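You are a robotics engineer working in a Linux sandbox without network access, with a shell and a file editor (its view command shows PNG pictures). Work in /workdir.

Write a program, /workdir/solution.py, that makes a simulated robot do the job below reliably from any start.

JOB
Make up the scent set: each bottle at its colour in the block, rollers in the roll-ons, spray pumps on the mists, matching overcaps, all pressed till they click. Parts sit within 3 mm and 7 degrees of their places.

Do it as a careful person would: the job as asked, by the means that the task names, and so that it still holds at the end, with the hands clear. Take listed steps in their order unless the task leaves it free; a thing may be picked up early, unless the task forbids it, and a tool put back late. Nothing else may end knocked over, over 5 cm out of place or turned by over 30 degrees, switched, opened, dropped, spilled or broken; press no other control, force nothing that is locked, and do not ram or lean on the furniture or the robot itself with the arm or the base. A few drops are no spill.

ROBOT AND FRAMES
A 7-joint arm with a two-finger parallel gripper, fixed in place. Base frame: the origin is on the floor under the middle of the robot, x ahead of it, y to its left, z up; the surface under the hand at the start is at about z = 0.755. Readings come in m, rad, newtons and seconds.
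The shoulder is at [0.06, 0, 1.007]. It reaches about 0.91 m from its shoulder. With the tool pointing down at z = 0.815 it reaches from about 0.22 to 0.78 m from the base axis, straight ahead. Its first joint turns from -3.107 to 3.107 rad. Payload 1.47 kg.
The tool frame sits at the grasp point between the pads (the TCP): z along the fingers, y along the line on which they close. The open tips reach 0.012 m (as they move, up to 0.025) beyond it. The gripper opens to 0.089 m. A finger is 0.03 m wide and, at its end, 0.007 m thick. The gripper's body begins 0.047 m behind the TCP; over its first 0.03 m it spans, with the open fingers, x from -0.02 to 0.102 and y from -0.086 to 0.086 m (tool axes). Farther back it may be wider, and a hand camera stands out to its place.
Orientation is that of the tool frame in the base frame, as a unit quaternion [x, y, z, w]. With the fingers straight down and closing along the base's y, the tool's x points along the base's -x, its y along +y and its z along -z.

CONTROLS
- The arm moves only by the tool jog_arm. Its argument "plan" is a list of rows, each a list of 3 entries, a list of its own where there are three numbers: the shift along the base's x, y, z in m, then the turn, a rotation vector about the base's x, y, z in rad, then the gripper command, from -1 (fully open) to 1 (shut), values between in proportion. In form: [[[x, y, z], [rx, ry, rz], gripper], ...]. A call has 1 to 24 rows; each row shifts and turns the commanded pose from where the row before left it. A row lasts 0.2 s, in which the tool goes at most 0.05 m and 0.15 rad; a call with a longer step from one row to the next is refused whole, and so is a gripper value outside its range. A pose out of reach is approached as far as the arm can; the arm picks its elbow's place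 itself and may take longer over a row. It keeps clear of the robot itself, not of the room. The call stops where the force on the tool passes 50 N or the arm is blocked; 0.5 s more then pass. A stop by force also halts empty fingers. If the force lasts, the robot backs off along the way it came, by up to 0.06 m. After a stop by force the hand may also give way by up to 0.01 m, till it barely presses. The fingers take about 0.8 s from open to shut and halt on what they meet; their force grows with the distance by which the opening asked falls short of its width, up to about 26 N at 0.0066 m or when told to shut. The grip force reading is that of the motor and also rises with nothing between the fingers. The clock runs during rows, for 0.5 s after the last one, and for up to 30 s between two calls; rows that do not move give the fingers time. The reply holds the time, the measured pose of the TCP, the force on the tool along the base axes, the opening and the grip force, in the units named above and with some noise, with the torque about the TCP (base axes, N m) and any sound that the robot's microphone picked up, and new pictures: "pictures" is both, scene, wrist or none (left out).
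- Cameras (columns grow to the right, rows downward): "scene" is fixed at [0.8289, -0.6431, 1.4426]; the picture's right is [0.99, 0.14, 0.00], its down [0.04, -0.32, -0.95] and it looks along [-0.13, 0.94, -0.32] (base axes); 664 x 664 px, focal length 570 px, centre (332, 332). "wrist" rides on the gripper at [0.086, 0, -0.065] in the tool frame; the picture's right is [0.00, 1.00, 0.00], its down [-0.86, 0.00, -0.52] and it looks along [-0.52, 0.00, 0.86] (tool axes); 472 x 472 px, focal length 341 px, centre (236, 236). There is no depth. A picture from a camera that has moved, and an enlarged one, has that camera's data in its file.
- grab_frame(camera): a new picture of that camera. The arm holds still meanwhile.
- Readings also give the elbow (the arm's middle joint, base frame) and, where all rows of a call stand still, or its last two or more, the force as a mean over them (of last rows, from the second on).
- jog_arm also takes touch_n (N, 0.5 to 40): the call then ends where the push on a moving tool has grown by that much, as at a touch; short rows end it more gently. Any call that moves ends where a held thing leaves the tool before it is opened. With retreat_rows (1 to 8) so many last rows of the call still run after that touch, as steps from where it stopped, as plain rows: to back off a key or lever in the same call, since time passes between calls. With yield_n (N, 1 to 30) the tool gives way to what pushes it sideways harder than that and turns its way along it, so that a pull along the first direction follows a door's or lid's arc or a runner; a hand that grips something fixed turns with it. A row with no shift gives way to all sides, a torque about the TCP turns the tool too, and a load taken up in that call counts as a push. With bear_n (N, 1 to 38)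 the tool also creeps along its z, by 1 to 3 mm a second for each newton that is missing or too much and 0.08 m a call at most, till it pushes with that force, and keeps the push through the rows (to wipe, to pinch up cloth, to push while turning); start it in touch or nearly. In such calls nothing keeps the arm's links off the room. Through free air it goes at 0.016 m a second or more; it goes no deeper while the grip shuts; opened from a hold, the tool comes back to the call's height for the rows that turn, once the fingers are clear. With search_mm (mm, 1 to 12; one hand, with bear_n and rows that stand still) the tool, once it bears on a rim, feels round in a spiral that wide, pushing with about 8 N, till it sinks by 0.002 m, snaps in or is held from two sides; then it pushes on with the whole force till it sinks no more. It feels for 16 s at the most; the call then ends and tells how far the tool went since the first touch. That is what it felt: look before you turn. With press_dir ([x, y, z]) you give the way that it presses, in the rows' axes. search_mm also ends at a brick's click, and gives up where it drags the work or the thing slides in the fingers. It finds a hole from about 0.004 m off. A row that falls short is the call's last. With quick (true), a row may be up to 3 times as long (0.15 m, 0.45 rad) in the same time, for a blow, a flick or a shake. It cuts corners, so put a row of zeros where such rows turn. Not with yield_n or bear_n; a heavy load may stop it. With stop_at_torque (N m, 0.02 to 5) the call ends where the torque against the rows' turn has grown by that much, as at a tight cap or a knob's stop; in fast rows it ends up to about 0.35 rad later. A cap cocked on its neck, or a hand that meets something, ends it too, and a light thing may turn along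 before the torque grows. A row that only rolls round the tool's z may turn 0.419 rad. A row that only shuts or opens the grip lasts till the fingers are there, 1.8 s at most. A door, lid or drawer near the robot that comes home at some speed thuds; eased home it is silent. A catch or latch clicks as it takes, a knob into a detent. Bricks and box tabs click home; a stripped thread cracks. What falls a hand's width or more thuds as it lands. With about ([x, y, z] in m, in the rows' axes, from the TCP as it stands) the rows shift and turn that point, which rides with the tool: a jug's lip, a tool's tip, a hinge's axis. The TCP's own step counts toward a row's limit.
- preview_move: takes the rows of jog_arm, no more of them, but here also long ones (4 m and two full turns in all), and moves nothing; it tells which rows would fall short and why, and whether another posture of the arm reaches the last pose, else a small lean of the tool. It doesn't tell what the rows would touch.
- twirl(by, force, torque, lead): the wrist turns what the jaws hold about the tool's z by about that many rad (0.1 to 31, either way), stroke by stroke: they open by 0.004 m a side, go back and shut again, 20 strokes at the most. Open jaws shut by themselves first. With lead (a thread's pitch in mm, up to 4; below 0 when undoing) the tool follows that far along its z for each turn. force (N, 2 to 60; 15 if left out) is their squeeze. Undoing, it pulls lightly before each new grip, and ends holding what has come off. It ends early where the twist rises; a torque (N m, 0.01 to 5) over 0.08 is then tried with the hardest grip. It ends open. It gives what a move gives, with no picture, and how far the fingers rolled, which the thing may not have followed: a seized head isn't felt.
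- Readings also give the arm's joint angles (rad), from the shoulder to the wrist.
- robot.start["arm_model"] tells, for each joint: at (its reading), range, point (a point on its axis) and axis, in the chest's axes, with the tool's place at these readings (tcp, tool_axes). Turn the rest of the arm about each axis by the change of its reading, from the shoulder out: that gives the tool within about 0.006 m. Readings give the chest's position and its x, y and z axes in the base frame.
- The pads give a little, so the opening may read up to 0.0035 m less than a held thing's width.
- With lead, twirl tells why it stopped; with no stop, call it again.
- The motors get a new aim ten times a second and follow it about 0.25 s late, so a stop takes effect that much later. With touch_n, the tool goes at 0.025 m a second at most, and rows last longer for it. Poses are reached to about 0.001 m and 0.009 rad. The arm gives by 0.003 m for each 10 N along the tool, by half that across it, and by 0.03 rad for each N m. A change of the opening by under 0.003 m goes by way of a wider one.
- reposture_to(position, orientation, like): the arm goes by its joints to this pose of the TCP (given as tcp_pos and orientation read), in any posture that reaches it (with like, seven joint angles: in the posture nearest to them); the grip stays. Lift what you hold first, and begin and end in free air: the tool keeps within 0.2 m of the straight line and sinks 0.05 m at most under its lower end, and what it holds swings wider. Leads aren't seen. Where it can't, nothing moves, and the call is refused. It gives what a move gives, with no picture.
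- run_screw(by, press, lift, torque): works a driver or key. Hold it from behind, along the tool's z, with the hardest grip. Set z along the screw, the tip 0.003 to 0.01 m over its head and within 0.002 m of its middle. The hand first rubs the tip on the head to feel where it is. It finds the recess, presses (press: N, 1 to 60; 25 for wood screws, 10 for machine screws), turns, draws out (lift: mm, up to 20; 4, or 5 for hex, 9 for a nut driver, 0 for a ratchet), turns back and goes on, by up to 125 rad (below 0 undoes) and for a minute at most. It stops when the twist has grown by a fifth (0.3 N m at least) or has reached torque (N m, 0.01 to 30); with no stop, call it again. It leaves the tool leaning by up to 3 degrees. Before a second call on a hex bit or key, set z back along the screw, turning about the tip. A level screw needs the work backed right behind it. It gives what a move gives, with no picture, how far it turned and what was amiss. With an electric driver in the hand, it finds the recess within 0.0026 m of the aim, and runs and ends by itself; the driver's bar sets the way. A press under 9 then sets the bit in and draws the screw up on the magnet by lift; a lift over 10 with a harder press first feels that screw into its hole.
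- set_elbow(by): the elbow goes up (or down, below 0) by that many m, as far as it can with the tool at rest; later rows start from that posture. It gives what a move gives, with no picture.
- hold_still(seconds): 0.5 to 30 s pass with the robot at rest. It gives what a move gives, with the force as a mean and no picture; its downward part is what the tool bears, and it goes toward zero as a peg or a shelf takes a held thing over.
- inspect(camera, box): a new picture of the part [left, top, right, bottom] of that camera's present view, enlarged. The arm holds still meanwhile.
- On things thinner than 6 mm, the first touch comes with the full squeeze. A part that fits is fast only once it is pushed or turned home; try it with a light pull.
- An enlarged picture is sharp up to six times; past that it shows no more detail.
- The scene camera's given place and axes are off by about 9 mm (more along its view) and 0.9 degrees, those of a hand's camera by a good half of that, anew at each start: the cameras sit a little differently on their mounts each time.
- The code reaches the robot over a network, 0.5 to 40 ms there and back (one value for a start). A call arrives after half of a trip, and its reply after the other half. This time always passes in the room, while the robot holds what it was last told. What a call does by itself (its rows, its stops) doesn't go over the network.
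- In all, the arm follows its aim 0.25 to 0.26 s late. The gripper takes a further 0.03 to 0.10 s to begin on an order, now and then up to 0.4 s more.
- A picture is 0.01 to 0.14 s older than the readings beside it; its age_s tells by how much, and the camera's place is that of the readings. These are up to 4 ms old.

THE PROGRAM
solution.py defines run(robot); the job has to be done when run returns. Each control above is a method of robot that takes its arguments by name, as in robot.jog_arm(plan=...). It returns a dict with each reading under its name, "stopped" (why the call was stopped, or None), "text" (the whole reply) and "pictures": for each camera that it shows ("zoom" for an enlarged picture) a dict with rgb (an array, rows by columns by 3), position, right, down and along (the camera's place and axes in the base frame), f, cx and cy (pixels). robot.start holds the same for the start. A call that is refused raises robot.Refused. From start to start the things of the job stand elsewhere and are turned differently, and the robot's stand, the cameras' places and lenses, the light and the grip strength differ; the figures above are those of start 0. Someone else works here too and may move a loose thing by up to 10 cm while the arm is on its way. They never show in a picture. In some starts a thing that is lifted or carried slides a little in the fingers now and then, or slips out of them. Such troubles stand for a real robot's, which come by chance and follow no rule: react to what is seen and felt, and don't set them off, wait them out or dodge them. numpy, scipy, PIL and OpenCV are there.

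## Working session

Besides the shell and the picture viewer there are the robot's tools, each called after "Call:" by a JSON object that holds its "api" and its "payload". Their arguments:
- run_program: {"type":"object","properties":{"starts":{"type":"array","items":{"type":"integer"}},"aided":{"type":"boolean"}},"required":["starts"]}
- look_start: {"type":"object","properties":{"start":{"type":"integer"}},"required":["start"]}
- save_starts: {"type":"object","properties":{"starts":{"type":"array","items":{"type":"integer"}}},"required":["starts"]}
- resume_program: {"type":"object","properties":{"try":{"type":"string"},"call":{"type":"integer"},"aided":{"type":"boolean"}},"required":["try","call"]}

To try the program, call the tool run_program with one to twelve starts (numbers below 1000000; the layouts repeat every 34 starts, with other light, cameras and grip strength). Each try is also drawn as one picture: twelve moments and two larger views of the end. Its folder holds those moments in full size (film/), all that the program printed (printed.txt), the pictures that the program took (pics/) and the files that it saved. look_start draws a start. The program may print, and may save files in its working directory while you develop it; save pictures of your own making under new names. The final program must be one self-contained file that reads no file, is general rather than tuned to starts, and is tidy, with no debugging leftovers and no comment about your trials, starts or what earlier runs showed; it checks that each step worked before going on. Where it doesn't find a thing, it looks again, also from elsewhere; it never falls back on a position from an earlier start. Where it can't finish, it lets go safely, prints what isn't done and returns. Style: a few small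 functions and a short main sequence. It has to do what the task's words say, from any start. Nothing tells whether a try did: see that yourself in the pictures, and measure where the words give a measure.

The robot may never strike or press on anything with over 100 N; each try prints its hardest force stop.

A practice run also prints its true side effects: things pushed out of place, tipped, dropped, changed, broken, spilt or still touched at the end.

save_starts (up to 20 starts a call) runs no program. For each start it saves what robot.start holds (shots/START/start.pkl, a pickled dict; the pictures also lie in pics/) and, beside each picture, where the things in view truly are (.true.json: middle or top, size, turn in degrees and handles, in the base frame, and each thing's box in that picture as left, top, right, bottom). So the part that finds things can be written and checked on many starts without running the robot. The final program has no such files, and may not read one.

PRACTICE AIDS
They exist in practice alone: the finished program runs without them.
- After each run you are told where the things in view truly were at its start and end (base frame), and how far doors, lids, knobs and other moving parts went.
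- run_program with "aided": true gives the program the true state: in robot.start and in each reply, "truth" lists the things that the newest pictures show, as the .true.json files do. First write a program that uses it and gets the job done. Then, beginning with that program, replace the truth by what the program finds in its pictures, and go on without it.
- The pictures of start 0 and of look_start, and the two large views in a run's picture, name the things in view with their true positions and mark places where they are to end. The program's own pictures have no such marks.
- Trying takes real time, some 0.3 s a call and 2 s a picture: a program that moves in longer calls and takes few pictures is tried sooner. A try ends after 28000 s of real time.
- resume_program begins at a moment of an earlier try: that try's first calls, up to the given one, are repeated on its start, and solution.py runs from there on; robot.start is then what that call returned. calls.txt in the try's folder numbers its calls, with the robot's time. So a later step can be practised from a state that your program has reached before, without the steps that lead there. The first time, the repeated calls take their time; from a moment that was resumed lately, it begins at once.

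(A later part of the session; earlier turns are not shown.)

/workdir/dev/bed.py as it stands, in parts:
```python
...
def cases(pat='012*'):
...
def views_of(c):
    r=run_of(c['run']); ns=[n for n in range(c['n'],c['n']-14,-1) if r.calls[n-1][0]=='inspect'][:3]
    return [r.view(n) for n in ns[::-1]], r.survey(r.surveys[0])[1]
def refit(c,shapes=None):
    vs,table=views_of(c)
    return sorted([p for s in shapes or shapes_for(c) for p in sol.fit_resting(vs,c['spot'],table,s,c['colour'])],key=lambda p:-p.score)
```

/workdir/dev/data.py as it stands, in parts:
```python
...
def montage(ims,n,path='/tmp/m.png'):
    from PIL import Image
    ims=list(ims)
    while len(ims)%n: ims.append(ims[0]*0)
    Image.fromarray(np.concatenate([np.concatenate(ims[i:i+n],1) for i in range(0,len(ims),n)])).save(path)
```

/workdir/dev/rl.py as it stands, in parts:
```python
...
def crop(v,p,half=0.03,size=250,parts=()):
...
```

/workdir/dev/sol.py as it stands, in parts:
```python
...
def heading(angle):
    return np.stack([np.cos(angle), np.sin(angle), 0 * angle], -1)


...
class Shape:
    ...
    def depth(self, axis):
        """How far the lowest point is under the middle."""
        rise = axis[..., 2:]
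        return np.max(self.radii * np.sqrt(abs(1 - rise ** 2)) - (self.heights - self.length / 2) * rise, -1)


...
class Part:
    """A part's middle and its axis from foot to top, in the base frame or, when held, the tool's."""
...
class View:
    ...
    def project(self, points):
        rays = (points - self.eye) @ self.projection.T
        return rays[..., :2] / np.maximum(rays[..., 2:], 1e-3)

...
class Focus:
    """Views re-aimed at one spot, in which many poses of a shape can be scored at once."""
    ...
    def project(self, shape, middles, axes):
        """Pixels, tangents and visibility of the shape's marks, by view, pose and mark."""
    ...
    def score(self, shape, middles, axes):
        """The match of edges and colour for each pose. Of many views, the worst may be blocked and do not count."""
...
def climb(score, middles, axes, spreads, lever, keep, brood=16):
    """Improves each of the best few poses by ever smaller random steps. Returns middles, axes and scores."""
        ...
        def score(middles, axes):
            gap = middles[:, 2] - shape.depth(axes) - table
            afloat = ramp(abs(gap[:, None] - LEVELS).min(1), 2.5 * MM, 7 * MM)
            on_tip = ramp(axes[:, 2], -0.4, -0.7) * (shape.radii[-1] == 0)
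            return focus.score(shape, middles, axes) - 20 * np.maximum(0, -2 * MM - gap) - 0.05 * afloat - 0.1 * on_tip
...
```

Call:
{"api": "run_program", "payload": {"starts": [68,69,90,91,92,93,96,97,98,99,100,101], "aided": true}}

```text
start 68: the program ran to its end; ended at 1503 s after 1179 calls; force stops 0; side effects: none; picture: runs/014_start68/film.png
truly, at the start (base frame, m): walnut scent block middle [0.376, 0.459, 0.768], turned -39.0 degrees; pink scent bottle middle [0.132, 0.656, 0.794], turned 108.0 degrees; blue scent bottle middle [0.222, 0.436, 0.785], turned 60.0 degrees; yellow scent bottle middle [0.235, 0.706, 0.794], turned 112.0 degrees; purple scent bottle middle [0.182, 0.488, 0.785], turned 106.0 degrees; green scent bottle middle [0.024, 0.643, 0.785], turned -49.0 degrees; roller ball plug middle [0.346, 0.331, 0.767], turned -105.0 degrees; spray pump middle [0.528, 0.11, 0.764], turned 17.0 degrees; roller ball plug middle [0.717, 0.279, 0.762], turned 3.0 degrees; spray pump middle [0.622, 0.082, 0.765], turned -69.0 degrees; roller ball plug middle [0.509, 0.454, 0.767], turned -120.0 degrees; pink overcap middle [0.629, 0.196, 0.78], turned 63.0 degrees; blue overcap middle [0.554, 0.316, 0.782], turned -130.0 degrees; yellow overcap middle [0.679, 0.164, 0.78], turned -44.0 degrees; purple overcap middle [0.624, 0.321, 0.773], turned 73.0 degrees; green overcap middle [0.573, 0.243, 0.78], turned -49.0 degrees
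truly, at the end (base frame, m): walnut scent block middle [0.376, 0.459, 0.768], turned -39.0 degrees; pink scent bottle middle [0.306, 0.532, 0.794], turned 69.0 degrees; blue scent bottle middle [0.345, 0.5, 0.794], turned 105.0 degrees; yellow scent bottle middle [0.383, 0.469, 0.794], turned 98.0 degrees; purple scent bottle middle [0.422, 0.437, 0.794], turned 137.0 degrees; green scent bottle middle [0.46, 0.405, 0.794], turned -95.0 degrees; roller ball plug middle [0.383, 0.469, 0.828], turned -89.0 degrees; spray pump middle [0.528, 0.11, 0.764], turned 17.0 degrees; roller ball plug middle [0.717, 0.279, 0.762], turned 3.0 degrees; spray pump middle [0.622, 0.082, 0.765], turned -69.0 degrees; roller ball plug middle [0.306, 0.532, 0.828], turned -105.0 degrees; pink overcap middle [0.629, 0.196, 0.78], turned 63.0 degrees; blue overcap middle [0.554, 0.316, 0.782], turned -130.0 degrees; yellow overcap middle [0.679, 0.164, 0.78], turned -44.0 degrees; purple overcap middle [0.624, 0.321, 0.773], turned 73.0 degrees; green overcap middle [0.573, 0.243, 0.78], turned -49.0 degrees
Setback: no roller was found.
Setback: no roller was found.
Setback: no roller was found.
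GUARD stop

start 69: the program ran to its end; ended at 1004 s after 708 calls; force stops 0; side effects: none; picture: runs/014_start69/film.png
truly, at the start (base frame, m): walnut scent block middle [0.279, 0.512, 0.768], turned -55.0 degrees; pink scent bottle middle [0.054, 0.698, 0.794], turned -165.0 degrees; blue scent bottle middle [0.189, 0.462, 0.785], turned -12.0 degrees; yellow scent bottle middle [0.135, 0.637, 0.794], turned 80.0 degrees; purple scent bottle middle [0.013, 0.648, 0.794], turned -110.0 degrees; green scent bottle middle [0.016, 0.802, 0.785], turned -10.0 degrees; roller ball plug middle [0.663, 0.167, 0.767], turned -42.0 degrees; spray pump middle [0.467, 0.176, 0.773], turned -138.0 degrees; roller ball plug middle [0.289, 0.325, 0.767], turned 123.0 degrees; spray pump middle [0.504, 0.165, 0.8], turned -49.0 degrees; roller ball plug middle [0.272, 0.374, 0.767], turned 161.0 degrees; pink overcap middle [0.485, 0.247, 0.78], turned 3.0 degrees; blue overcap middle [0.413, 0.387, 0.782], turned 129.0 degrees; yellow overcap middle [0.553, 0.206, 0.78], turned -49.0 degrees; purple overcap middle [0.455, 0.32, 0.782], turned -49.0 degrees; green overcap middle [0.543, 0.358, 0.771], turned 169.0 degrees
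truly, at the end (base frame, m): walnut scent block middle [0.279, 0.513, 0.768], turned -55.0 degrees; pink scent bottle middle [0.233, 0.601, 0.794], turned -177.0 degrees; blue scent bottle middle [0.261, 0.56, 0.794], turned 0.0 degrees; yellow scent bottle middle [0.289, 0.519, 0.794], turned 81.0 degrees; purple scent bottle middle [0.317, 0.478, 0.794], turned -139.0 degrees; green scent bottle middle [0.346, 0.438, 0.794], turned 4.0 degrees; pink overcap middle [0.233, 0.601, 0.829], turned 64.0 degrees; blue overcap middle [0.261, 0.56, 0.831], turned 157.0 degrees; yellow overcap middle [0.289, 0.519, 0.829], turned 12.0 degrees; purple overcap middle [0.317, 0.478, 0.831], turned -34.0 degrees; green overcap middle [0.346, 0.438, 0.829], turned -116.0 degrees; kitchen scale tare button middle [0.483, 0.477, 0.774], slid to -0.0 (shut 0.0, open 0.002); small funnel middle [0.343, 0.633, 0.78], turned -45.0 degrees; kitchen scale middle [0.505, 0.576, 0.764], turned -45.0 degrees; closure board middle [0.463, 0.262, 0.782], turned -49.0 degrees; lab beaker middle [0.587, 0.424, 0.802], turned -45.0 degrees
truly, parts that move: kitchen scale tare button slides from 0 (shut) to 2 (open) mm: -0 at the start, -0 to -0 on the way, -0 at the end
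Setback: the arm did not get to its goal.

start 90: the program ran to its end; ended at 968 s after 686 calls; force stops 0; side effects: none; picture: runs/014_start90/film.png
truly, at the start (base frame, m): walnut scent block middle [0.394, 0.389, 0.768], turned -40.0 degrees; pink scent bottle middle [0.254, 0.629, 0.785], turned 167.0 degrees; blue scent bottle middle [0.133, 0.475, 0.785], turned 32.0 degrees; yellow scent bottle middle [0.27, 0.569, 0.794], turned 159.0 degrees; purple scent bottle middle [0.128, 0.549, 0.794], turned -123.0 degrees; green scent bottle middle [0.021, 0.593, 0.785], turned -163.0 degrees; roller ball plug middle [0.521, 0.054, 0.767], turned 135.0 degrees; spray pump middle [0.624, 0.075, 0.773], turned -42.0 degrees; roller ball plug middle [0.659, 0.203, 0.767], turned 89.0 degrees; spray pump middle [0.59, 0.014, 0.765], turned -59.0 degrees; roller ball plug middle [0.508, 0.201, 0.776], turned 167.0 degrees; pink overcap middle [0.608, 0.148, 0.78], turned 95.0 degrees; blue overcap middle [0.559, 0.311, 0.773], turned 57.0 degrees; yellow overcap middle [0.748, 0.108, 0.771], turned -145.0 degrees; purple overcap middle [0.598, 0.276, 0.773], turned 6.0 degrees; green overcap middle [0.631, 0.237, 0.771], turned -92.0 degrees
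truly, at the end (base frame, m): walnut scent block middle [0.394, 0.389, 0.768], turned -40.0 degrees; pink scent bottle middle [0.326, 0.463, 0.794], turned -149.0 degrees; blue scent bottle middle [0.364, 0.431, 0.794], turned 62.0 degrees; yellow scent bottle middle [0.402, 0.398, 0.794], turned 83.0 degrees; purple scent bottle middle [0.44, 0.365, 0.794], turned -171.0 degrees; green scent bottle middle [0.479, 0.333, 0.794], turned 93.0 degrees; pink overcap middle [0.326, 0.463, 0.829], turned -176.0 degrees; blue overcap middle [0.364, 0.431, 0.831], turned 147.0 degrees; yellow overcap middle [0.402, 0.398, 0.829], turned -177.0 degrees; purple overcap middle [0.44, 0.365, 0.831], turned 66.0 degrees; green overcap middle [0.479, 0.333, 0.829], turned -137.0 degrees; kitchen scale tare button middle [0.59, 0.371, 0.774], slid to -0.0 (shut 0.0, open 0.002); kitchen scale middle [0.611, 0.47, 0.764], turned -45.0 degrees; lab beaker middle [0.693, 0.318, 0.802], turned -45.0 degrees; small funnel middle [0.449, 0.527, 0.78], turned -45.0 degrees; closure board middle [0.588, 0.135, 0.782], turned -45.0 degrees
truly, parts that move: kitchen scale tare button slides from 0 (shut) to 2 (open) mm: -0 at the start, -0 to -0 on the way, -0 at the end

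start 91: the program ran to its end; ended at 968 s after 694 calls; force stops 0; side effects: none; picture: runs/014_start91/film.png
truly, at the start (base frame, m): walnut scent block middle [0.404, 0.483, 0.768], turned -40.0 degrees; pink scent bottle middle [0.181, 0.684, 0.794], turned -45.0 degrees; blue scent bottle middle [0.207, 0.464, 0.785], turned 99.0 degrees; yellow scent bottle middle [0.309, 0.637, 0.785], turned -31.0 degrees; purple scent bottle middle [0.161, 0.614, 0.794], turned -45.0 degrees; green scent bottle middle [0.119, 0.55, 0.785], turned -128.0 degrees; roller ball plug middle [0.455, 0.234, 0.767], turned -71.0 degrees; spray pump middle [0.546, 0.137, 0.764], turned 26.0 degrees; roller ball plug middle [0.442, 0.349, 0.762], turned -139.0 degrees; spray pump middle [0.593, 0.116, 0.764], turned -132.0 degrees; roller ball plug middle [0.641, 0.348, 0.767], turned -153.0 degrees; pink overcap middle [0.639, 0.2, 0.78], turned -134.0 degrees; blue overcap middle [0.558, 0.288, 0.782], turned -136.0 degrees; yellow overcap middle [0.658, 0.166, 0.78], turned -45.0 degrees; purple overcap middle [0.613, 0.295, 0.782], turned -61.0 degrees; green overcap middle [0.577, 0.232, 0.78], turned -21.0 degrees
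truly, at the end (base frame, m): walnut scent block middle [0.404, 0.483, 0.768], turned -40.0 degrees; pink scent bottle middle [0.335, 0.556, 0.794], turned -59.0 degrees; blue scent bottle middle [0.374, 0.525, 0.794], turned 129.0 degrees; yellow scent bottle middle [0.412, 0.492, 0.794], turned -3.0 degrees; purple scent bottle middle [0.45, 0.46, 0.794], turned -75.0 degrees; green scent bottle middle [0.489, 0.428, 0.794], turned 127.0 degrees; pink overcap middle [0.335, 0.556, 0.829], turned -150.0 degrees; blue overcap middle [0.374, 0.525, 0.831], turned -75.0 degrees; yellow overcap middle [0.412, 0.492, 0.829], turned 45.0 degrees; purple overcap middle [0.45, 0.46, 0.831], turned -16.0 degrees; green overcap middle [0.489, 0.428, 0.829], turned -51.0 degrees; small funnel middle [0.449, 0.598, 0.78], turned -45.0 degrees; kitchen scale tare button middle [0.59, 0.441, 0.774], slid to -0.0 (shut 0.0, open 0.002); kitchen scale middle [0.611, 0.541, 0.764], turned -45.0 degrees; empty spare bottle middle [0.386, 0.711, 0.79], turned 115.0 degrees; empty spare bottle middle [0.328, 0.711, 0.79], turned -5.0 degrees
truly, parts that move: kitchen scale tare button slides from 0 (shut) to 2 (open) mm: -0 at the start, -0 to -0 on the way, -0 at the end

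start 92: the program ran to its end; ended at 1077 s after 772 calls; force stops 0; side effects: none; picture: runs/014_start92/film.png
truly, at the start (base frame, m): walnut scent block middle [0.414, 0.475, 0.768], turned -69.0 degrees; pink scent bottle middle [0.273, 0.722, 0.794], turned 32.0 degrees; blue scent bottle middle [0.182, 0.552, 0.785], turned -157.0 degrees; yellow scent bottle middle [0.287, 0.671, 0.794], turned -42.0 degrees; purple scent bottle middle [0.231, 0.523, 0.785], turned -136.0 degrees; green scent bottle middle [0.178, 0.72, 0.794], turned 177.0 degrees; roller ball plug middle [0.357, 0.366, 0.767], turned 43.0 degrees; spray pump middle [0.601, 0.202, 0.773], turned 45.0 degrees; roller ball plug middle [0.511, 0.212, 0.767], turned 149.0 degrees; spray pump middle [0.669, 0.143, 0.773], turned -120.0 degrees; roller ball plug middle [0.627, 0.121, 0.767], turned -143.0 degrees; pink overcap middle [0.705, 0.312, 0.771], turned 31.0 degrees; blue overcap middle [0.574, 0.362, 0.782], turned -45.0 degrees; yellow overcap middle [0.744, 0.233, 0.78], turned -102.0 degrees; purple overcap middle [0.633, 0.394, 0.773], turned -114.0 degrees; green overcap middle [0.664, 0.336, 0.771], turned -30.0 degrees
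truly, at the end (base frame, m): walnut scent block middle [0.414, 0.475, 0.768], turned -69.0 degrees; pink scent bottle middle [0.39, 0.573, 0.794], turned 16.0 degrees; blue scent bottle middle [0.407, 0.527, 0.794], turned -152.0 degrees; yellow scent bottle middle [0.425, 0.48, 0.794], turned -57.0 degrees; purple scent bottle middle [0.443, 0.433, 0.794], turned -135.0 degrees; green scent bottle middle [0.461, 0.386, 0.794], turned 149.0 degrees; pink overcap middle [0.39, 0.573, 0.829], turned 75.0 degrees; blue overcap middle [0.407, 0.527, 0.831], turned -15.0 degrees; yellow overcap middle [0.425, 0.48, 0.829], turned -22.0 degrees; purple overcap middle [0.443, 0.433, 0.831], turned -67.0 degrees; green overcap middle [0.461, 0.386, 0.829], turned 16.0 degrees; kitchen scale tare button middle [0.625, 0.477, 0.774], slid to -0.0 (shut 0.0, open 0.002); closure board middle [0.622, 0.269, 0.782], turned -45.0 degrees; small funnel middle [0.484, 0.633, 0.78], turned -45.0 degrees; lab beaker middle [0.728, 0.425, 0.802], turned -45.0 degrees; kitchen scale middle [0.647, 0.577, 0.764], turned -45.0 degrees
truly, parts that move: kitchen scale tare button slides from 0 (shut) to 2 (open) mm: -0 at the start, -0 to -0 on the way, -0 at the end

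start 93: the program ran to its end; ended at 1119 s after 836 calls; force stops 0; side effects: none; picture: runs/014_start93/film.png
truly, at the start (base frame, m): walnut scent block middle [0.358, 0.407, 0.768], turned -32.0 degrees; pink scent bottle middle [0.138, 0.691, 0.794], turned -173.0 degrees; blue scent bottle middle [0.234, 0.362, 0.785], turned -25.0 degrees; yellow scent bottle middle [0.276, 0.605, 0.785], turned 152.0 degrees; purple scent bottle middle [0.122, 0.477, 0.785], turned -2.0 degrees; green scent bottle middle [0.084, 0.671, 0.794], turned -96.0 degrees; roller ball plug middle [0.625, -0.031, 0.767], turned -56.0 degrees; spray pump middle [0.539, 0.15, 0.773], turned -59.0 degrees; roller ball plug middle [0.3, 0.277, 0.767], turned -11.0 degrees; spray pump middle [0.609, 0.072, 0.767], turned 45.0 degrees; roller ball plug middle [0.371, 0.217, 0.767], turned 172.0 degrees; pink overcap middle [0.619, 0.208, 0.78], turned -58.0 degrees; blue overcap middle [0.541, 0.289, 0.782], turned -63.0 degrees; yellow overcap middle [0.681, 0.2, 0.767], turned 136.0 degrees; purple overcap middle [0.6, 0.311, 0.773], turned 170.0 degrees; green overcap middle [0.556, 0.218, 0.78], turned -94.0 degrees
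truly, at the end (base frame, m): walnut scent block middle [0.358, 0.407, 0.768], turned -32.0 degrees; pink scent bottle middle [0.28, 0.471, 0.794], turned 157.0 degrees; blue scent bottle middle [0.322, 0.444, 0.794], turned 35.0 degrees; yellow scent bottle middle [0.364, 0.417, 0.794], turned 72.0 degrees; purple scent bottle middle [0.407, 0.391, 0.794], turned -103.0 degrees; green scent bottle middle [0.45, 0.364, 0.794], turned -133.0 degrees; pink overcap middle [0.28, 0.471, 0.829], turned 47.0 degrees; blue overcap middle [0.322, 0.444, 0.831], turned -3.0 degrees; yellow overcap middle [0.364, 0.417, 0.829], turned -134.0 degrees; purple overcap middle [0.407, 0.391, 0.831], turned 140.0 degrees; green overcap middle [0.45, 0.364, 0.829], turned -123.0 degrees; small funnel middle [0.414, 0.562, 0.78], turned -45.0 degrees; kitchen scale tare button middle [0.554, 0.406, 0.774], slid to -0.0 (shut 0.0, open 0.002); kitchen scale middle [0.576, 0.506, 0.764], turned -45.0 degrees; empty spare bottle middle [0.351, 0.675, 0.79], turned 115.0 degrees; empty spare bottle middle [0.292, 0.675, 0.79], turned -5.0 degrees
truly, parts that move: kitchen scale tare button slides from 0 (shut) to 2 (open) mm: -0 at the start, -0 to -0 on the way, -0 at the end
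Setback: the roller is no longer where it was.

start 96: the program ran to its end; ended at 1166 s after 852 calls; force stops 0; side effects: none; picture: runs/014_start96/film.png
truly, at the start (base frame, m): walnut scent block middle [0.344, 0.493, 0.768], turned -47.0 degrees; pink scent bottle middle [0.132, 0.685, 0.794], turned -48.0 degrees; blue scent bottle middle [0.137, 0.482, 0.785], turned 147.0 degrees; yellow scent bottle middle [0.135, 0.629, 0.794], turned 61.0 degrees; purple scent bottle middle [0.045, 0.542, 0.785], turned 100.0 degrees; green scent bottle middle [0.009, 0.717, 0.785], turned -1.0 degrees; roller ball plug middle [0.566, 0.318, 0.767], turned -69.0 degrees; spray pump middle [0.503, 0.114, 0.765], turned -5.0 degrees; roller ball plug middle [0.293, 0.413, 0.767], turned -88.0 degrees; spray pump middle [0.575, 0.118, 0.773], turned -67.0 degrees; roller ball plug middle [0.203, 0.444, 0.767], turned 26.0 degrees; pink overcap middle [0.602, 0.255, 0.767], turned 146.0 degrees; blue overcap middle [0.48, 0.395, 0.773], turned 30.0 degrees; yellow overcap middle [0.601, 0.163, 0.78], turned -154.0 degrees; purple overcap middle [0.532, 0.36, 0.773], turned 122.0 degrees; green overcap middle [0.548, 0.221, 0.78], turned -142.0 degrees
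truly, at the end (base frame, m): walnut scent block middle [0.344, 0.493, 0.768], turned -47.0 degrees; pink scent bottle middle [0.285, 0.575, 0.794], turned -64.0 degrees; blue scent bottle middle [0.318, 0.539, 0.794], turned 177.0 degrees; yellow scent bottle middle [0.353, 0.502, 0.794], turned 25.0 degrees; purple scent bottle middle [0.387, 0.466, 0.794], turned 99.0 degrees; green scent bottle middle [0.421, 0.428, 0.794], turned 14.0 degrees; pink overcap middle [0.285, 0.575, 0.829], turned 106.0 degrees; blue overcap middle [0.318, 0.539, 0.831], turned 29.0 degrees; yellow overcap middle [0.353, 0.502, 0.829], turned -78.0 degrees; purple overcap middle [0.387, 0.466, 0.831], turned -149.0 degrees; green overcap middle [0.421, 0.428, 0.829], turned -82.0 degrees; empty spare bottle middle [0.257, 0.711, 0.79], turned -5.0 degrees; small funnel middle [0.378, 0.598, 0.78], turned -45.0 degrees; empty spare bottle middle [0.315, 0.711, 0.79], turned 115.0 degrees; bottle rack middle [0.286, 0.711, 0.766], turned -45.0 degrees; empty spare bottle middle [0.286, 0.74, 0.79], turned 75.0 degrees
Setback: the part slipped out of the fingers.

start 97: the program ran to its end; ended at 929 s after 673 calls; force stops 0; side effects: none; picture: runs/014_start97/film.png
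truly, at the start (base frame, m): walnut scent block middle [0.412, 0.503, 0.768], turned -50.0 degrees; pink scent bottle middle [0.292, 0.726, 0.785], turned -66.0 degrees; blue scent bottle middle [0.19, 0.559, 0.785], turned -108.0 degrees; yellow scent bottle middle [0.25, 0.706, 0.794], turned 10.0 degrees; purple scent bottle middle [0.161, 0.605, 0.785], turned 58.0 degrees; green scent bottle middle [0.17, 0.803, 0.785], turned 20.0 degrees; roller ball plug middle [0.378, 0.38, 0.767], turned 92.0 degrees; spray pump middle [0.609, 0.126, 0.764], turned -162.0 degrees; roller ball plug middle [0.5, 0.52, 0.767], turned -60.0 degrees; spray pump middle [0.664, 0.15, 0.8], turned -44.0 degrees; roller ball plug middle [0.565, 0.149, 0.767], turned 74.0 degrees; pink overcap middle [0.718, 0.272, 0.767], turned -43.0 degrees; blue overcap middle [0.6, 0.324, 0.782], turned -88.0 degrees; yellow overcap middle [0.71, 0.172, 0.78], turned 127.0 degrees; purple overcap middle [0.655, 0.35, 0.773], turned 48.0 degrees; green overcap middle [0.615, 0.239, 0.78], turned -99.0 degrees
truly, at the end (base frame, m): walnut scent block middle [0.412, 0.503, 0.768], turned -50.0 degrees; pink scent bottle middle [0.356, 0.588, 0.794], turned -81.0 degrees; blue scent bottle middle [0.389, 0.549, 0.794], turned -75.0 degrees; yellow scent bottle middle [0.421, 0.511, 0.794], turned -8.0 degrees; purple scent bottle middle [0.454, 0.473, 0.794], turned 88.0 degrees; green scent bottle middle [0.486, 0.434, 0.794], turned -13.0 degrees; pink overcap middle [0.356, 0.588, 0.829], turned -27.0 degrees; blue overcap middle [0.389, 0.549, 0.831], turned -42.0 degrees; yellow overcap middle [0.421, 0.511, 0.829], turned -143.0 degrees; purple overcap middle [0.454, 0.473, 0.831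], turned 108.0 degrees; green overcap middle [0.486, 0.434, 0.829], turned -85.0 degrees; empty spare bottle middle [0.363, 0.746, 0.79], turned -5.0 degrees; small funnel middle [0.484, 0.633, 0.78], turned -45.0 degrees; scent bottle board middle [0.219, 0.672, 0.762], turned -45.0 degrees; empty spare bottle middle [0.422, 0.746, 0.79], turned 115.0 degrees; bottle rack middle [0.392, 0.746, 0.766], turned -45.0 degrees

start 98: the program ran to its end; ended at 1031 s after 770 calls; force stops 0; side effects: none; picture: runs/014_start98/film.png
truly, at the start (base frame, m): walnut scent block middle [0.373, 0.393, 0.768], turned -33.0 degrees; pink scent bottle middle [0.164, 0.658, 0.794], turned -101.0 degrees; blue scent bottle middle [0.178, 0.433, 0.785], turned 142.0 degrees; yellow scent bottle middle [0.234, 0.643, 0.785], turned 178.0 degrees; purple scent bottle middle [0.13, 0.477, 0.785], turned -129.0 degrees; green scent bottle middle [0.084, 0.597, 0.794], turned -123.0 degrees; roller ball plug middle [0.686, 0.02, 0.767], turned -5.0 degrees; spray pump middle [0.553, 0.012, 0.764], turned -72.0 degrees; roller ball plug middle [0.735, 0.087, 0.767], turned -160.0 degrees; spray pump middle [0.635, 0.104, 0.8], turned -47.0 degrees; roller ball plug middle [0.435, 0.179, 0.767], turned 142.0 degrees; pink overcap middle [0.647, 0.185, 0.78], turned -47.0 degrees; blue overcap middle [0.524, 0.301, 0.782], turned 10.0 degrees; yellow overcap middle [0.682, 0.148, 0.78], turned -47.0 degrees; purple overcap middle [0.554, 0.242, 0.782], turned -55.0 degrees; green overcap middle [0.6, 0.2, 0.78], turned 109.0 degrees
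truly, at the end (base frame, m): walnut scent block middle [0.373, 0.393, 0.768], turned -33.0 degrees; pink scent bottle middle [0.295, 0.458, 0.794], turned -116.0 degrees; blue scent bottle middle [0.338, 0.431, 0.794], turned 173.0 degrees; yellow scent bottle middle [0.38, 0.404, 0.794], turned 88.0 degrees; purple scent bottle middle [0.422, 0.377, 0.794], turned 143.0 degrees; green scent bottle middle [0.464, 0.35, 0.794], turned -171.0 degrees; pink overcap middle [0.295, 0.458, 0.829], turned 58.0 degrees; blue overcap middle [0.338, 0.431, 0.831], turned 11.0 degrees; yellow overcap middle [0.38, 0.404, 0.829], turned -62.0 degrees; purple overcap middle [0.422, 0.377, 0.831], turned -63.0 degrees; green overcap middle [0.464, 0.35, 0.829], turned 78.0 degrees; small funnel middle [0.449, 0.527, 0.78], turned -45.0 degrees; scent bottle board middle [0.184, 0.566, 0.762], turned -45.0 degrees; empty spare bottle middle [0.328, 0.64, 0.79], turned -5.0 degrees; empty spare bottle middle [0.386, 0.64, 0.79], turned 115.0 degrees; bottle rack middle [0.357, 0.64, 0.766], turned -45.0 degrees
Setback: the part slipped out of the fingers.

start 99: the program ran to its end; ended at 911 s after 642 calls; force stops 0; side effects: none; picture: runs/014_start99/film.png
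truly, at the start (base frame, m): walnut scent block middle [0.461, 0.463, 0.768], turned -48.0 degrees; pink scent bottle middle [0.22, 0.699, 0.794], turned -111.0 degrees; blue scent bottle middle [0.291, 0.456, 0.785], turned -15.0 degrees; yellow scent bottle middle [0.343, 0.663, 0.785], turned 36.0 degrees; purple scent bottle middle [0.235, 0.643, 0.794], turned -33.0 degrees; green scent bottle middle [0.09, 0.661, 0.785], turned 146.0 degrees; roller ball plug middle [0.398, 0.39, 0.767], turned -84.0 degrees; spray pump middle [0.612, 0.159, 0.764], turned 42.0 degrees; roller ball plug middle [0.831, 0.109, 0.767], turned -22.0 degrees; spray pump middle [0.697, 0.065, 0.764], turned 64.0 degrees; roller ball plug middle [0.648, 0.091, 0.767], turned 36.0 degrees; pink overcap middle [0.7, 0.264, 0.78], turned -63.0 degrees; blue overcap middle [0.664, 0.358, 0.767], turned -47.0 degrees; yellow overcap middle [0.757, 0.152, 0.78], turned 9.0 degrees; purple overcap middle [0.626, 0.278, 0.782], turned -135.0 degrees; green overcap middle [0.745, 0.312, 0.771], turned -39.0 degrees
truly, at the end (base frame, m): walnut scent block middle [0.461, 0.463, 0.768], turned -48.0 degrees; pink scent bottle middle [0.403, 0.545, 0.794], turned -125.0 degrees; blue scent bottle middle [0.436, 0.508, 0.794], turned 17.0 degrees; yellow scent bottle middle [0.47, 0.471, 0.794], turned 80.0 degrees; purple scent bottle middle [0.503, 0.434, 0.794], turned -64.0 degrees; green scent bottle middle [0.537, 0.397, 0.794], turned 41.0 degrees; pink overcap middle [0.403, 0.545, 0.829], turned 28.0 degrees; blue overcap middle [0.436, 0.508, 0.831], turned -180.0 degrees; yellow overcap middle [0.47, 0.471, 0.829], turned 99.0 degrees; purple overcap middle [0.503, 0.434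, 0.831], turned -90.0 degrees; green overcap middle [0.537, 0.397, 0.829], turned 35.0 degrees; small funnel middle [0.52, 0.598, 0.78], turned -45.0 degrees; empty spare bottle middle [0.399, 0.711, 0.79], turned -5.0 degrees; empty spare bottle middle [0.457, 0.711, 0.79], turned 115.0 degrees; bottle rack middle [0.428, 0.711, 0.766], turned -45.0 degrees; empty spare bottle middle [0.428, 0.74, 0.79], turned 75.0 degrees

start 100: the program ran to its end; ended at 979 s after 740 calls; force stops 0; side effects: none; picture: runs/014_start100/film.png
truly, at the start (base frame, m): walnut scent block middle [0.328, 0.42, 0.768], turned 146.0 degrees; pink scent bottle middle [0.154, 0.653, 0.794], turned -46.0 degrees; blue scent bottle middle [0.167, 0.434, 0.785], turned -47.0 degrees; yellow scent bottle middle [0.203, 0.602, 0.794], turned -46.0 degrees; purple scent bottle middle [0.101, 0.513, 0.785], turned 77.0 degrees; green scent bottle middle [-0.006, 0.627, 0.785], turned 61.0 degrees; roller ball plug middle [0.297, 0.291, 0.767], turned 158.0 degrees; spray pump middle [0.498, 0.085, 0.764], turned 178.0 degrees; roller ball plug middle [0.393, 0.228, 0.767], turned -30.0 degrees; spray pump middle [0.549, 0.075, 0.764], turned -120.0 degrees; roller ball plug middle [0.332, 0.549, 0.767], turned 146.0 degrees; pink overcap middle [0.648, 0.184, 0.78], turned -37.0 degrees; blue overcap middle [0.474, 0.324, 0.773], turned 97.0 degrees; yellow overcap middle [0.679, 0.134, 0.78], turned 176.0 degrees; purple overcap middle [0.545, 0.286, 0.782], turned 109.0 degrees; green overcap middle [0.58, 0.207, 0.78], turned 11.0 degrees
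truly, at the end (base frame, m): walnut scent block middle [0.328, 0.42, 0.768], turned 146.0 degrees; pink scent bottle middle [0.404, 0.355, 0.794], turned -71.0 degrees; blue scent bottle middle [0.363, 0.381, 0.794], turned -136.0 degrees; yellow scent bottle middle [0.321, 0.41, 0.794], turned -61.0 degrees; purple scent bottle middle [0.279, 0.438, 0.794], turned 105.0 degrees; green scent bottle middle [0.239, 0.466, 0.794], turned 92.0 degrees; pink overcap middle [0.404, 0.355, 0.829], turned -52.0 degrees; blue overcap middle [0.363, 0.381, 0.831], turned 53.0 degrees; yellow overcap middle [0.321, 0.41, 0.829], turned -78.0 degrees; purple overcap middle [0.279, 0.438, 0.831], turned 169.0 degrees; green overcap middle [0.239, 0.466, 0.829], turned 88.0 degrees; kitchen scale tare button middle [0.554, 0.406, 0.774], slid to -0.0 (shut 0.0, open 0.002); small funnel middle [0.413, 0.562, 0.78], turned -45.0 degrees; kitchen scale middle [0.576, 0.506, 0.764], turned -45.0 degrees; lab beaker middle [0.657, 0.354, 0.802], turned -45.0 degrees; empty spare bottle middle [0.351, 0.675, 0.79], turned 115.0 degrees
truly, parts that move: kitchen scale tare button slides from 0 (shut) to 2 (open) mm: -0 at the start, -0 to -0 on the way, -0 at the end
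Setback: the part slipped out of the fingers.

start 101: the program ran to its end; ended at 999 s after 714 calls; force stops 0; side effects: none; picture: runs/014_start101/film.png
truly, at the start (base frame, m): walnut scent block middle [0.396, 0.403, 0.768], turned -44.0 degrees; pink scent bottle middle [0.178, 0.68, 0.785], turned -49.0 degrees; blue scent bottle middle [0.271, 0.341, 0.785], turned -41.0 degrees; yellow scent bottle middle [0.261, 0.598, 0.785], turned 44.0 degrees; purple scent bottle middle [0.088, 0.537, 0.794], turned 135.0 degrees; green scent bottle middle [0.064, 0.603, 0.794], turned -81.0 degrees; roller ball plug middle [0.361, 0.309, 0.767], turned 168.0 degrees; spray pump middle [0.596, 0.127, 0.773], turned 128.0 degrees; roller ball plug middle [0.604, 0.292, 0.767], turned 25.0 degrees; spray pump middle [0.651, 0.055, 0.773], turned -54.0 degrees; roller ball plug middle [0.431, 0.161, 0.767], turned -89.0 degrees; pink overcap middle [0.672, 0.213, 0.767], turned -39.0 degrees; blue overcap middle [0.559, 0.321, 0.773], turned -20.0 degrees; yellow overcap middle [0.723, 0.15, 0.771], turned 163.0 degrees; purple overcap middle [0.653, 0.261, 0.773], turned -48.0 degrees; green overcap middle [0.609, 0.186, 0.78], turned -45.0 degrees
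truly, at the end (base frame, m): walnut scent block middle [0.396, 0.403, 0.768], turned -44.0 degrees; pink scent bottle middle [0.333, 0.481, 0.794], turned -64.0 degrees; blue scent bottle middle [0.368, 0.446, 0.794], turned -12.0 degrees; yellow scent bottle middle [0.404, 0.412, 0.794], turned 71.0 degrees; purple scent bottle middle [0.44, 0.377, 0.794], turned 89.0 degrees; green scent bottle middle [0.477, 0.343, 0.794], turned 172.0 degrees; pink overcap middle [0.333, 0.481, 0.829], turned -60.0 degrees; blue overcap middle [0.368, 0.446, 0.831], turned 11.0 degrees; yellow overcap middle [0.404, 0.412, 0.829], turned -107.0 degrees; purple overcap middle [0.44, 0.377, 0.831], turned -109.0 degrees; green overcap middle [0.477, 0.343, 0.829], turned -75.0 degrees; empty spare bottle middle [0.328, 0.64, 0.79], turned -5.0 degrees; small funnel middle [0.449, 0.527, 0.78], turned -45.0 degrees; empty spare bottle middle [0.386, 0.64, 0.79], turned 115.0 degrees; bottle rack middle [0.357, 0.64, 0.766], turned -45.0 degrees; empty spare bottle middle [0.298, 0.669, 0.79], turned -45.0 degrees
```

```bash
cd /workdir/dev; grep -E "(fit|rej) .*(roller|spray)" ../runs/014_start68/log.txt | head -32 | sed -E 's/ +/ /g; s/None //; s/ ball plug//' | cut -c1-135; python lg.py 014_start69 | cut -c1-190; grep -c unconfirmed ../runs/014*/log.txt | cut -d: -f2 | tr '\n' ' '; grep -E "GLIDE|SLID|REFUSED|search_mm|INSERT.*False off" ../runs/014*/log.txt | sed -E 's/ +/ /g; s/.*start//; s/.log.txt//' | cut -c1-170
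```

```text
[210 241s] fit [601. 75. 767.6] -> spray [621.6 81.6 765.6] ax 93 sc 0.88 3 ~spray pump d[-0.4 -0.4 0.6] tilt 93
[219 254s] fit [346. 330. 767.6] -> roller [345.9 331.3 767.3] ax 0 sc 0.74 3 ~roller d[-0.1 0.3 0.3] tilt 0
[228 266s] fit [508. 453. 776.6] -> roller [508.3 453.8 767.7] ax 0 sc 0.72 3 ~roller d[-0.7 -0.2 0.7] tilt 0
[237 277s] rej [592. 447. 776.6] -> spray [589.3 441.8 789.9] ax 169 sc 0.46 3 ~none
[246 289s] fit [532. 102. 767.6] -> spray [527.8 109.6 765.1] ax 90 sc 0.84 3 ~spray pump d[-0.2 -0.4 1.1] tilt 90
[255 301s] rej [715. 273. 767.6] -> spray [732.2 252.5 774.2] ax 76 sc 0.54 3 ~roller d[ 15.2 -26.5 12.2] tilt 90
[264 314s] rej [451. 597. 797.6] -> spray [465.9 624.3 761.9] ax 83 sc 0.50 3 ~none
[273 328s] rej [559. 480. 767.6] -> spray [527.7 468.7 765.2] ax 87 sc 0.54 3 ~roller d[18.7 14.7 -1.8] tilt 0
[282 341s] rej [661. 615. 776.6] -> spray [694.4 607.6 773.9] ax 94 sc 0.54 3 ~none
[291 356s] rej [190. 867. 786.6] -> spray [187.2 850.6 799.9] ax 12 sc 0.48 3 ~none
[300 369s] rej [217. 756. 767.6] -> spray [197.3 763.5 762.3] ax 91 sc 0.55 3 ~none
[309 382s] rej [193. 780. 767.6] -> spray [199.9 757.9 762.1] ax 81 sc 0.54 3 ~none
[318 396s] rej [763. 294. 767.6] -> spray [754.4 295.3 771.1] ax 85 sc 0.50 3 ~none
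[327 409s] rej [685. 591. 776.6] -> spray [682.1 625.7 765.5] ax 87 sc 0.53 3 ~none
[336 422s] rej [667. 414. 829.6] -> spray [690.6 420.3 763. ] ax 82 sc 0.47 3 ~none
[345 434s] rej [214. 819. 767.6] -> spray [206.6 817.9 765.2] ax 84 sc 0.51 3 ~none
[354 449s] rej [-125. 810. 829.6] -> spray [-124.5 806.8 793. ] ax 0 sc 0.50 3 ~none
[363 464s] rej [256. 786. 767.6] -> spray [283.4 778.8 763.5] ax 94 sc 0.54 3 ~none
[641 801s] rej [592. 447. 776.6] -> spray [592.4 448.6 783.4] ax 138 sc 0.48 3 ~none
[650 814s] rej [451. 597. 797.6] -> spray [479.5 593. 761.8] ax 88 sc 0.49 3 ~none
[659 828s] rej [715. 273. 767.6] -> spray [732. 252.6 774.3] ax 76 sc 0.53 3 ~roller d[ 15. -26.4 12.3] tilt 90
[668 842s] rej [550. 471. 776.6] -> spray [524.5 473. 775.8] ax 92 sc 0.56 3 ~none
[677 856s] rej [550. 492. 767.6] -> roller [545. 488.7 765.6] ax 0 sc 0.51 3 ~none
[686 869s] rej [661. 615. 776.6] -> spray [694.1 607.8 773.4] ax 94 sc 0.53 3 ~none
[695 882s] rej [763. 297. 767.6] -> spray [792.6 292.1 763.3] ax 90 sc 0.51 3 ~none
[704 897s] rej [220. 753. 767.6] -> spray [215.8 747.6 762.9] ax 90 sc 0.54 3 ~none
[713 910s] rej [190. 783. 767.6] -> spray [220.2 742.4 760.4] ax 80 sc 0.56 3 ~none
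[722 925s] rej [685. 591. 776.6] -> spray [681.5 626.3 765.5] ax 85 sc 0.52 3 ~none
[731 938s] rej [784. 288. 767.6] -> spray [792.4 293.2 763.8] ax 92 sc 0.51 3 ~none
[740 953s] rej [-116. 810. 829.6] -> spray [-117.7 807.5 816.4] ax 13 sc 0.49 3 ~none
[749 966s] rej [238. 792. 767.6] -> spray [232.6 790.7 764.4] ax 83 sc 0.49 3 ~none
[758 979s] rej [214. 819. 767.6] -> spray [206.5 817.9 765.2] ax 84 sc 0.52 3 ~none
521 GRASP spray [138. 507.2 764.8] ax 90 sc 0.89 cost 1.92 direct w 19 tilt 60 roll -0 a -30 [-1. -0. 34.5] t 0.5
522 REFUSED 
535 GLIDE MISS [-56.3 -5.9 1.8] 2.7746219576037854 [1.1 1.1 0.5 0.6 2.7 -1.6 -2.7] [1. 0.9 0. 0.8 0.1 1.9 0.3]
537 REFUSED 
537 SETBACK the arm did not get to its goal
538 held spray [273.3 479.1 901.9] ax 26 sc 0.89 ~spray pump d[1.3 1.1 -0.1] tilt 25
543 {t3} | 5: T | F [-0.4 -0.2 3.4] z 783.2
556 fit [137.8 508.1 764.7] -> spray [136.2 507.8 764.5] ax 90 sc 0.89 3 ~spray pump d[0.2 -0.2 0.5] tilt 90
556 LAID DOWN
0 0 0 1 0 1 1 1 2 0 1 0 69:[320 414s] jog_arm {'bear_n': 8, 'search_mm': 4} heard None | 7: it sank and bears again, or is held from t | F [-0.2 0.7 0.3] z 811.2
69:[522 701s] REFUSED reposture_to it found no way there; nothing moved
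69:[535 731s] GLIDE MISS [-56.3 -5.9 1.8] 2.7746219576037854 [ 1.1 1.1 0.5 0.6 2.7 -1.6 -2.7] [1. 0.9 0. 0.8 0.1 1.9 0.3]
69:[537 732s] REFUSED reposture_to it found no way there; nothing moved
91:[372 489s] jog_arm {'bear_n': 8, 'search_mm': 4} heard None | 7: it sank and bears again, or is held from t | F [-0.5 -0.3 -0.8] z 811.9
96:[347 446s] jog_arm {'bear_n': 8, 'search_mm': 4} heard None | 7: it sank and bears again, or is held from t | F [-0.2 -0.7 1.1] z 813.5
97:[327 433s] jog_arm {'bear_n': 8, 'search_mm': 4} heard None | 7: it sank and bears again, or is held from t | F [ 0.7 -0.4 1.7] z 815.7
```

```bash
cd /workdir/dev; cat > t52.py <<'E'
from bed import *
ims=[]
for c in cases('014_start68'):
    if c['n'] in (255,659):
        vs,table=views_of(c); P=refit(c,[sol.ROLLER]); print([(p.middle*1e3,p.axis,round(p.score,2)) for p in P]); p=P[0]
        print([Focus([v],p.middle,.03,.25*MM,None,1).score(sol.ROLLER,p.middle[None],p.axis[None]).round(2)*100 for v in vs])
        if c['n']==255: ims+=[crop(v,[717,279,762],0.035,400) for v in vs]+[crop(v,[717,279,762],0.02,400,[p]) for v in vs]
montage(ims,3)
E
OMP_NUM_THREADS=1 python t52.py
```

```text
[(array([731.3, 276.7, 774. ]), array([-0.9, -0.3, -0.2]), np.float64(0.46)), (array([710.9, 279.7, 767.6]), array([0.3, 0. , 0.9]), np.float64(0.38))]
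[array([46.], dtype=float32), array([40.], dtype=float32), array([53.], dtype=float32)]
[(array([712.2, 279.4, 763.5]), array([ 0. , -0.9, -0.4]), np.float64(0.46)), (array([711. , 278.5, 766. ]), array([0.3, 0.1, 0.9]), np.float64(0.39))]
[array([43.], dtype=float32), array([38.], dtype=float32), array([59.], dtype=float32)]
```

View /tmp/m.png

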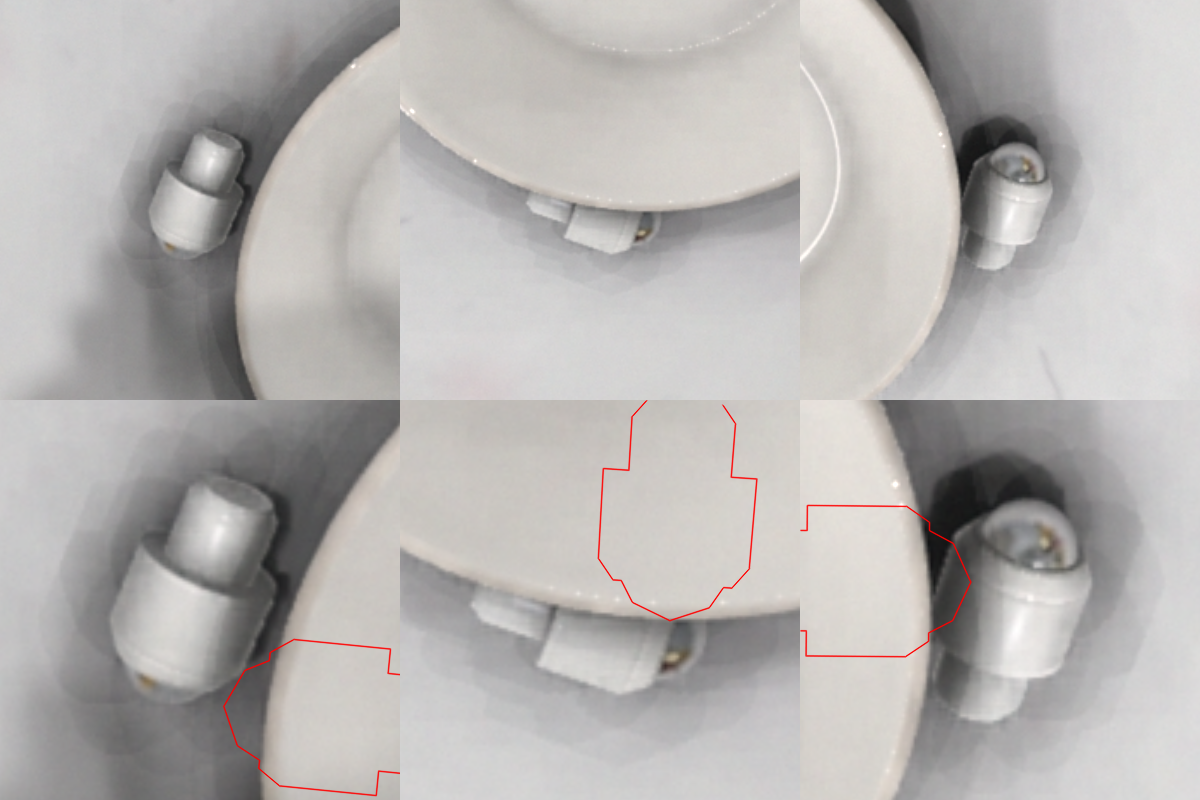

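```bash
cd /workdir/dev; cat > t53.py <<'E'
from bed import *
np.set_printoptions(precision=2)
ims=[]
for c in cases('014_start68'):
    if c['n'] in (255,659):
        vs,table=views_of(c); m=np.array([.717,.279,table+.0072]); ang=np.linspace(0,6.28,72); A=heading(ang); M=np.tile(m,(72,1))
        for px,so in ((.25*MM,1),(.4*MM,1.8)):
            f=Focus(vs,m,.03,px,None,so); mm,aa,ss=climb(lambda a,b:f.score(sol.ROLLER,a,b),M,A,np.geomspace(1,.1,12)*MM,.008,6,30)
            print(mm[0]*1e3,aa[0],ss[0],[Focus([v],m,.03,px,None,so).score(sol.ROLLER,mm[:1],aa[:1]) for v in vs])
            if so==1: p=Part(sol.ROLLER,None,mm[0],aa[0]); F=f
        if c['n']==255:
            ims+=[crop(v,[717,279,762],0.02,300,[p]) for v in vs]
            T=F.tiles.reshape(3,F.size,F.size,3)[:,40:-40,40:-40]
            ims+=[cv2.resize(np.dstack([np.hypot(t[...,0],t[...,1])*300,t[...,2]*120,t[...,2]*0]).clip(0,255).astype(np.uint8),(300,300)) for t in T]
        print([round(refit(c,[sol.ROLLER])[0].score,2) for _ in range(6)])
montage(ims,6)
E
OMP_NUM_THREADS=1 python t53.py
```

```text
[716.29 279.02 762.51] [ 0.06 -1.    0.  ] 0.51680857 [array([0.6], dtype=float32), array([0.42], dtype=float32), array([0.53], dtype=float32)]
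[716.22 278.97 762.87] [ 0.04 -1.   -0.01] 0.41335824 [array([0.49], dtype=float32), array([0.32], dtype=float32), array([0.42], dtype=float32)]
[np.float64(0.47), np.float64(0.46), np.float64(0.51), np.float64(0.52), np.float64(0.46), np.float64(0.51)]
[716.19 278.95 762.58] [ 0.06 -1.    0.  ] 0.5210696 [array([0.54], dtype=float32), array([0.42], dtype=float32), array([0.61], dtype=float32)]
[716.11 278.94 762.83] [ 0.07 -1.    0.01] 0.4110085 [array([0.41], dtype=float32), array([0.33], dtype=float32), array([0.5], dtype=float32)]
[np.float64(0.47), np.float64(0.46), np.float64(0.47), np.float64(0.47), np.float64(0.47), np.float64(0.47)]
```

View /tmp/m.png

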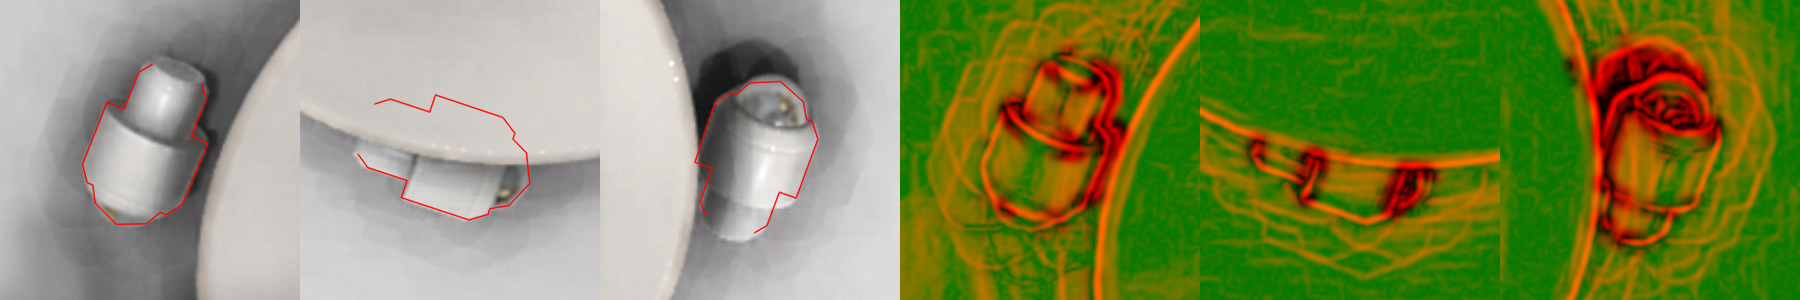

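```bash
cd /workdir/dev; cat > t54.py <<'E'
from bed import *
import sol,sys
from multiprocessing import Pool
C=[c for c in cases('01[34]*') if c['colour'] is None]
T=[c for c in C if c['true']]; T=sorted(T,key=lambda c:c['sc']); T=[c for c in T if c['shape']=='roller'][:16]+[c for c in T if c['shape']=='spray'][:10]
for c in C:
    if c['run'].endswith('68') and c['n'] in (255,659): c.update(true=True,shape='roller',tm=np.array([.717,.279,.762])); T.append(c)
F=sorted([c for c in C if not c['true'] and c['name']==''],key=lambda c:-c['sc'])[:44]
def mk(cap,w):
    def score(self, shape, middles, axes):
        x, y, tx, ty, seen = self.project(shape, middles, axes)
        y = y.clip(0, self.size - 1) + self.size * np.arange(len(y), dtype=np.float32)[:, None, None]
        found = cv2.remap(self.tiles, np.concatenate(x), np.concatenate(y), cv2.INTER_LINEAR).reshape(*x.shape, 3)
        length = np.hypot(tx, ty)
        agreement = (found[..., 0] * (ty * ty - tx * tx) - found[..., 1] * 2 * tx * ty) / (length + 1e-6)
        edges = (agreement * seen).sum(2) / (length * seen).sum(2)
        painted = (found[..., 2] * seen) @ shape.paint / (seen @ np.sign(shape.paint).clip(0) + 1e-3)
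        return np.sort(edges + w * np.minimum(painted,cap), 0)[len(x) // 5 * 2:].mean(0)
    return score
VAR=[(9,.3),(.7,.4),(.55,.45),(.4,.6)]
def job(c):
    out=[]
    for v in VAR:
        Focus.score=mk(*v)
        if c['true']:
            p=refit(c,[sol.ROLLER if c['shape']=='roller' else sol.PUMP])[0]; out.append((p.score,np.linalg.norm(p.middle-c['tm'])))
        else: out.append([refit(c,[s])[0].score for s in (sol.ROLLER,sol.PUMP)])
    return out
if __name__=='__main__':
    with Pool(2) as P: RT=np.array(P.map(job,T)); RF=np.array(P.map(job,F))
    np.set_printoptions(precision=2); ro=np.array([c['shape']=='roller' for c in T])
    for k,v in enumerate(VAR):
        print(v,'roller true',np.sort(RT[ro,k,0])[:7],'dish',RT[-2:,k,0],RT[-2:,k,1]*1e3,'false',np.sort(RF[:,k,0])[::-1][:5],'bad',(RT[:,k,1]>.0025).sum())
        print('      pump true',np.sort(RT[~ro,k,0])[:5],'false',np.sort(RF[:,k,1])[::-1][:5])
E
time OMP_NUM_THREADS=1 python t54.py
```

```text
(9, 0.3) roller true [0.47 0.52 0.61 0.62 0.63 0.64 0.64] dish [0.52 0.47] [0.78 4.92] false [0.56 0.55 0.55 0.55 0.54] bad 1
      pump true [0.64 0.65 0.66 0.66 0.67] false [0.57 0.57 0.56 0.56 0.56]
(0.7, 0.4) roller true [0.55 0.56 0.61 0.63 0.64 0.65 0.66] dish [0.55 0.56] [0.97 0.94] false [0.58 0.57 0.57 0.56 0.56] bad 0
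      pump true [0.7  0.71 0.72 0.72 0.73] false [0.55 0.52 0.51 0.51 0.51]
(0.55, 0.45) roller true [0.53 0.54 0.58 0.6  0.61 0.61 0.62] dish [0.53 0.54] [0.96 0.97] false [0.54 0.54 0.54 0.53 0.53] bad 0
      pump true [0.69 0.7  0.7  0.71 0.71] false [0.49 0.48 0.48 0.48 0.48]
(0.4, 0.6) roller true [0.52 0.53 0.55 0.57 0.59 0.6  0.61] dish [0.52 0.53] [0.92 0.95] false [0.53 0.53 0.53 0.52 0.52] bad 0
      pump true [0.68 0.69 0.69 0.7  0.71] false [0.51 0.51 0.49 0.48 0.47]
real	4m18.099s
user	7m31.746s
sys	0m9.900s
```

```bash
cd /workdir/dev; cat > t55.py <<'E'
from t54 import *
def job(c):
    Focus.score=mk(.7,.4); p=refit(c,[sol.ROLLER])[0]; return p.score,p.middle,p.axis
if __name__=='__main__':
    with Pool(2) as P: R=P.map(job,F)
    ims=[]
    for c,(s,m,a) in sorted(zip(F,R),key=lambda x:-x[1][0])[:12]:
        vs,table=views_of(c); p=Part(sol.ROLLER,None,m,a)
        for v in vs[::2]:
            im=crop(v,m*1e3,.025,200,[p]); cv2.putText(im,'%.2f z%.0f a%.0f'%(s,(m[2]-table-sol.ROLLER.depth(a))*1e3,np.degrees(np.arccos(a[2]))),(2,14),0,.5,(0,0,255)); ims.append(im)
    montage(ims,8)
E
time OMP_NUM_THREADS=1 python t55.py
```

```text
real	0m21.756s
user	0m34.476s
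sys	0m1.226s
```

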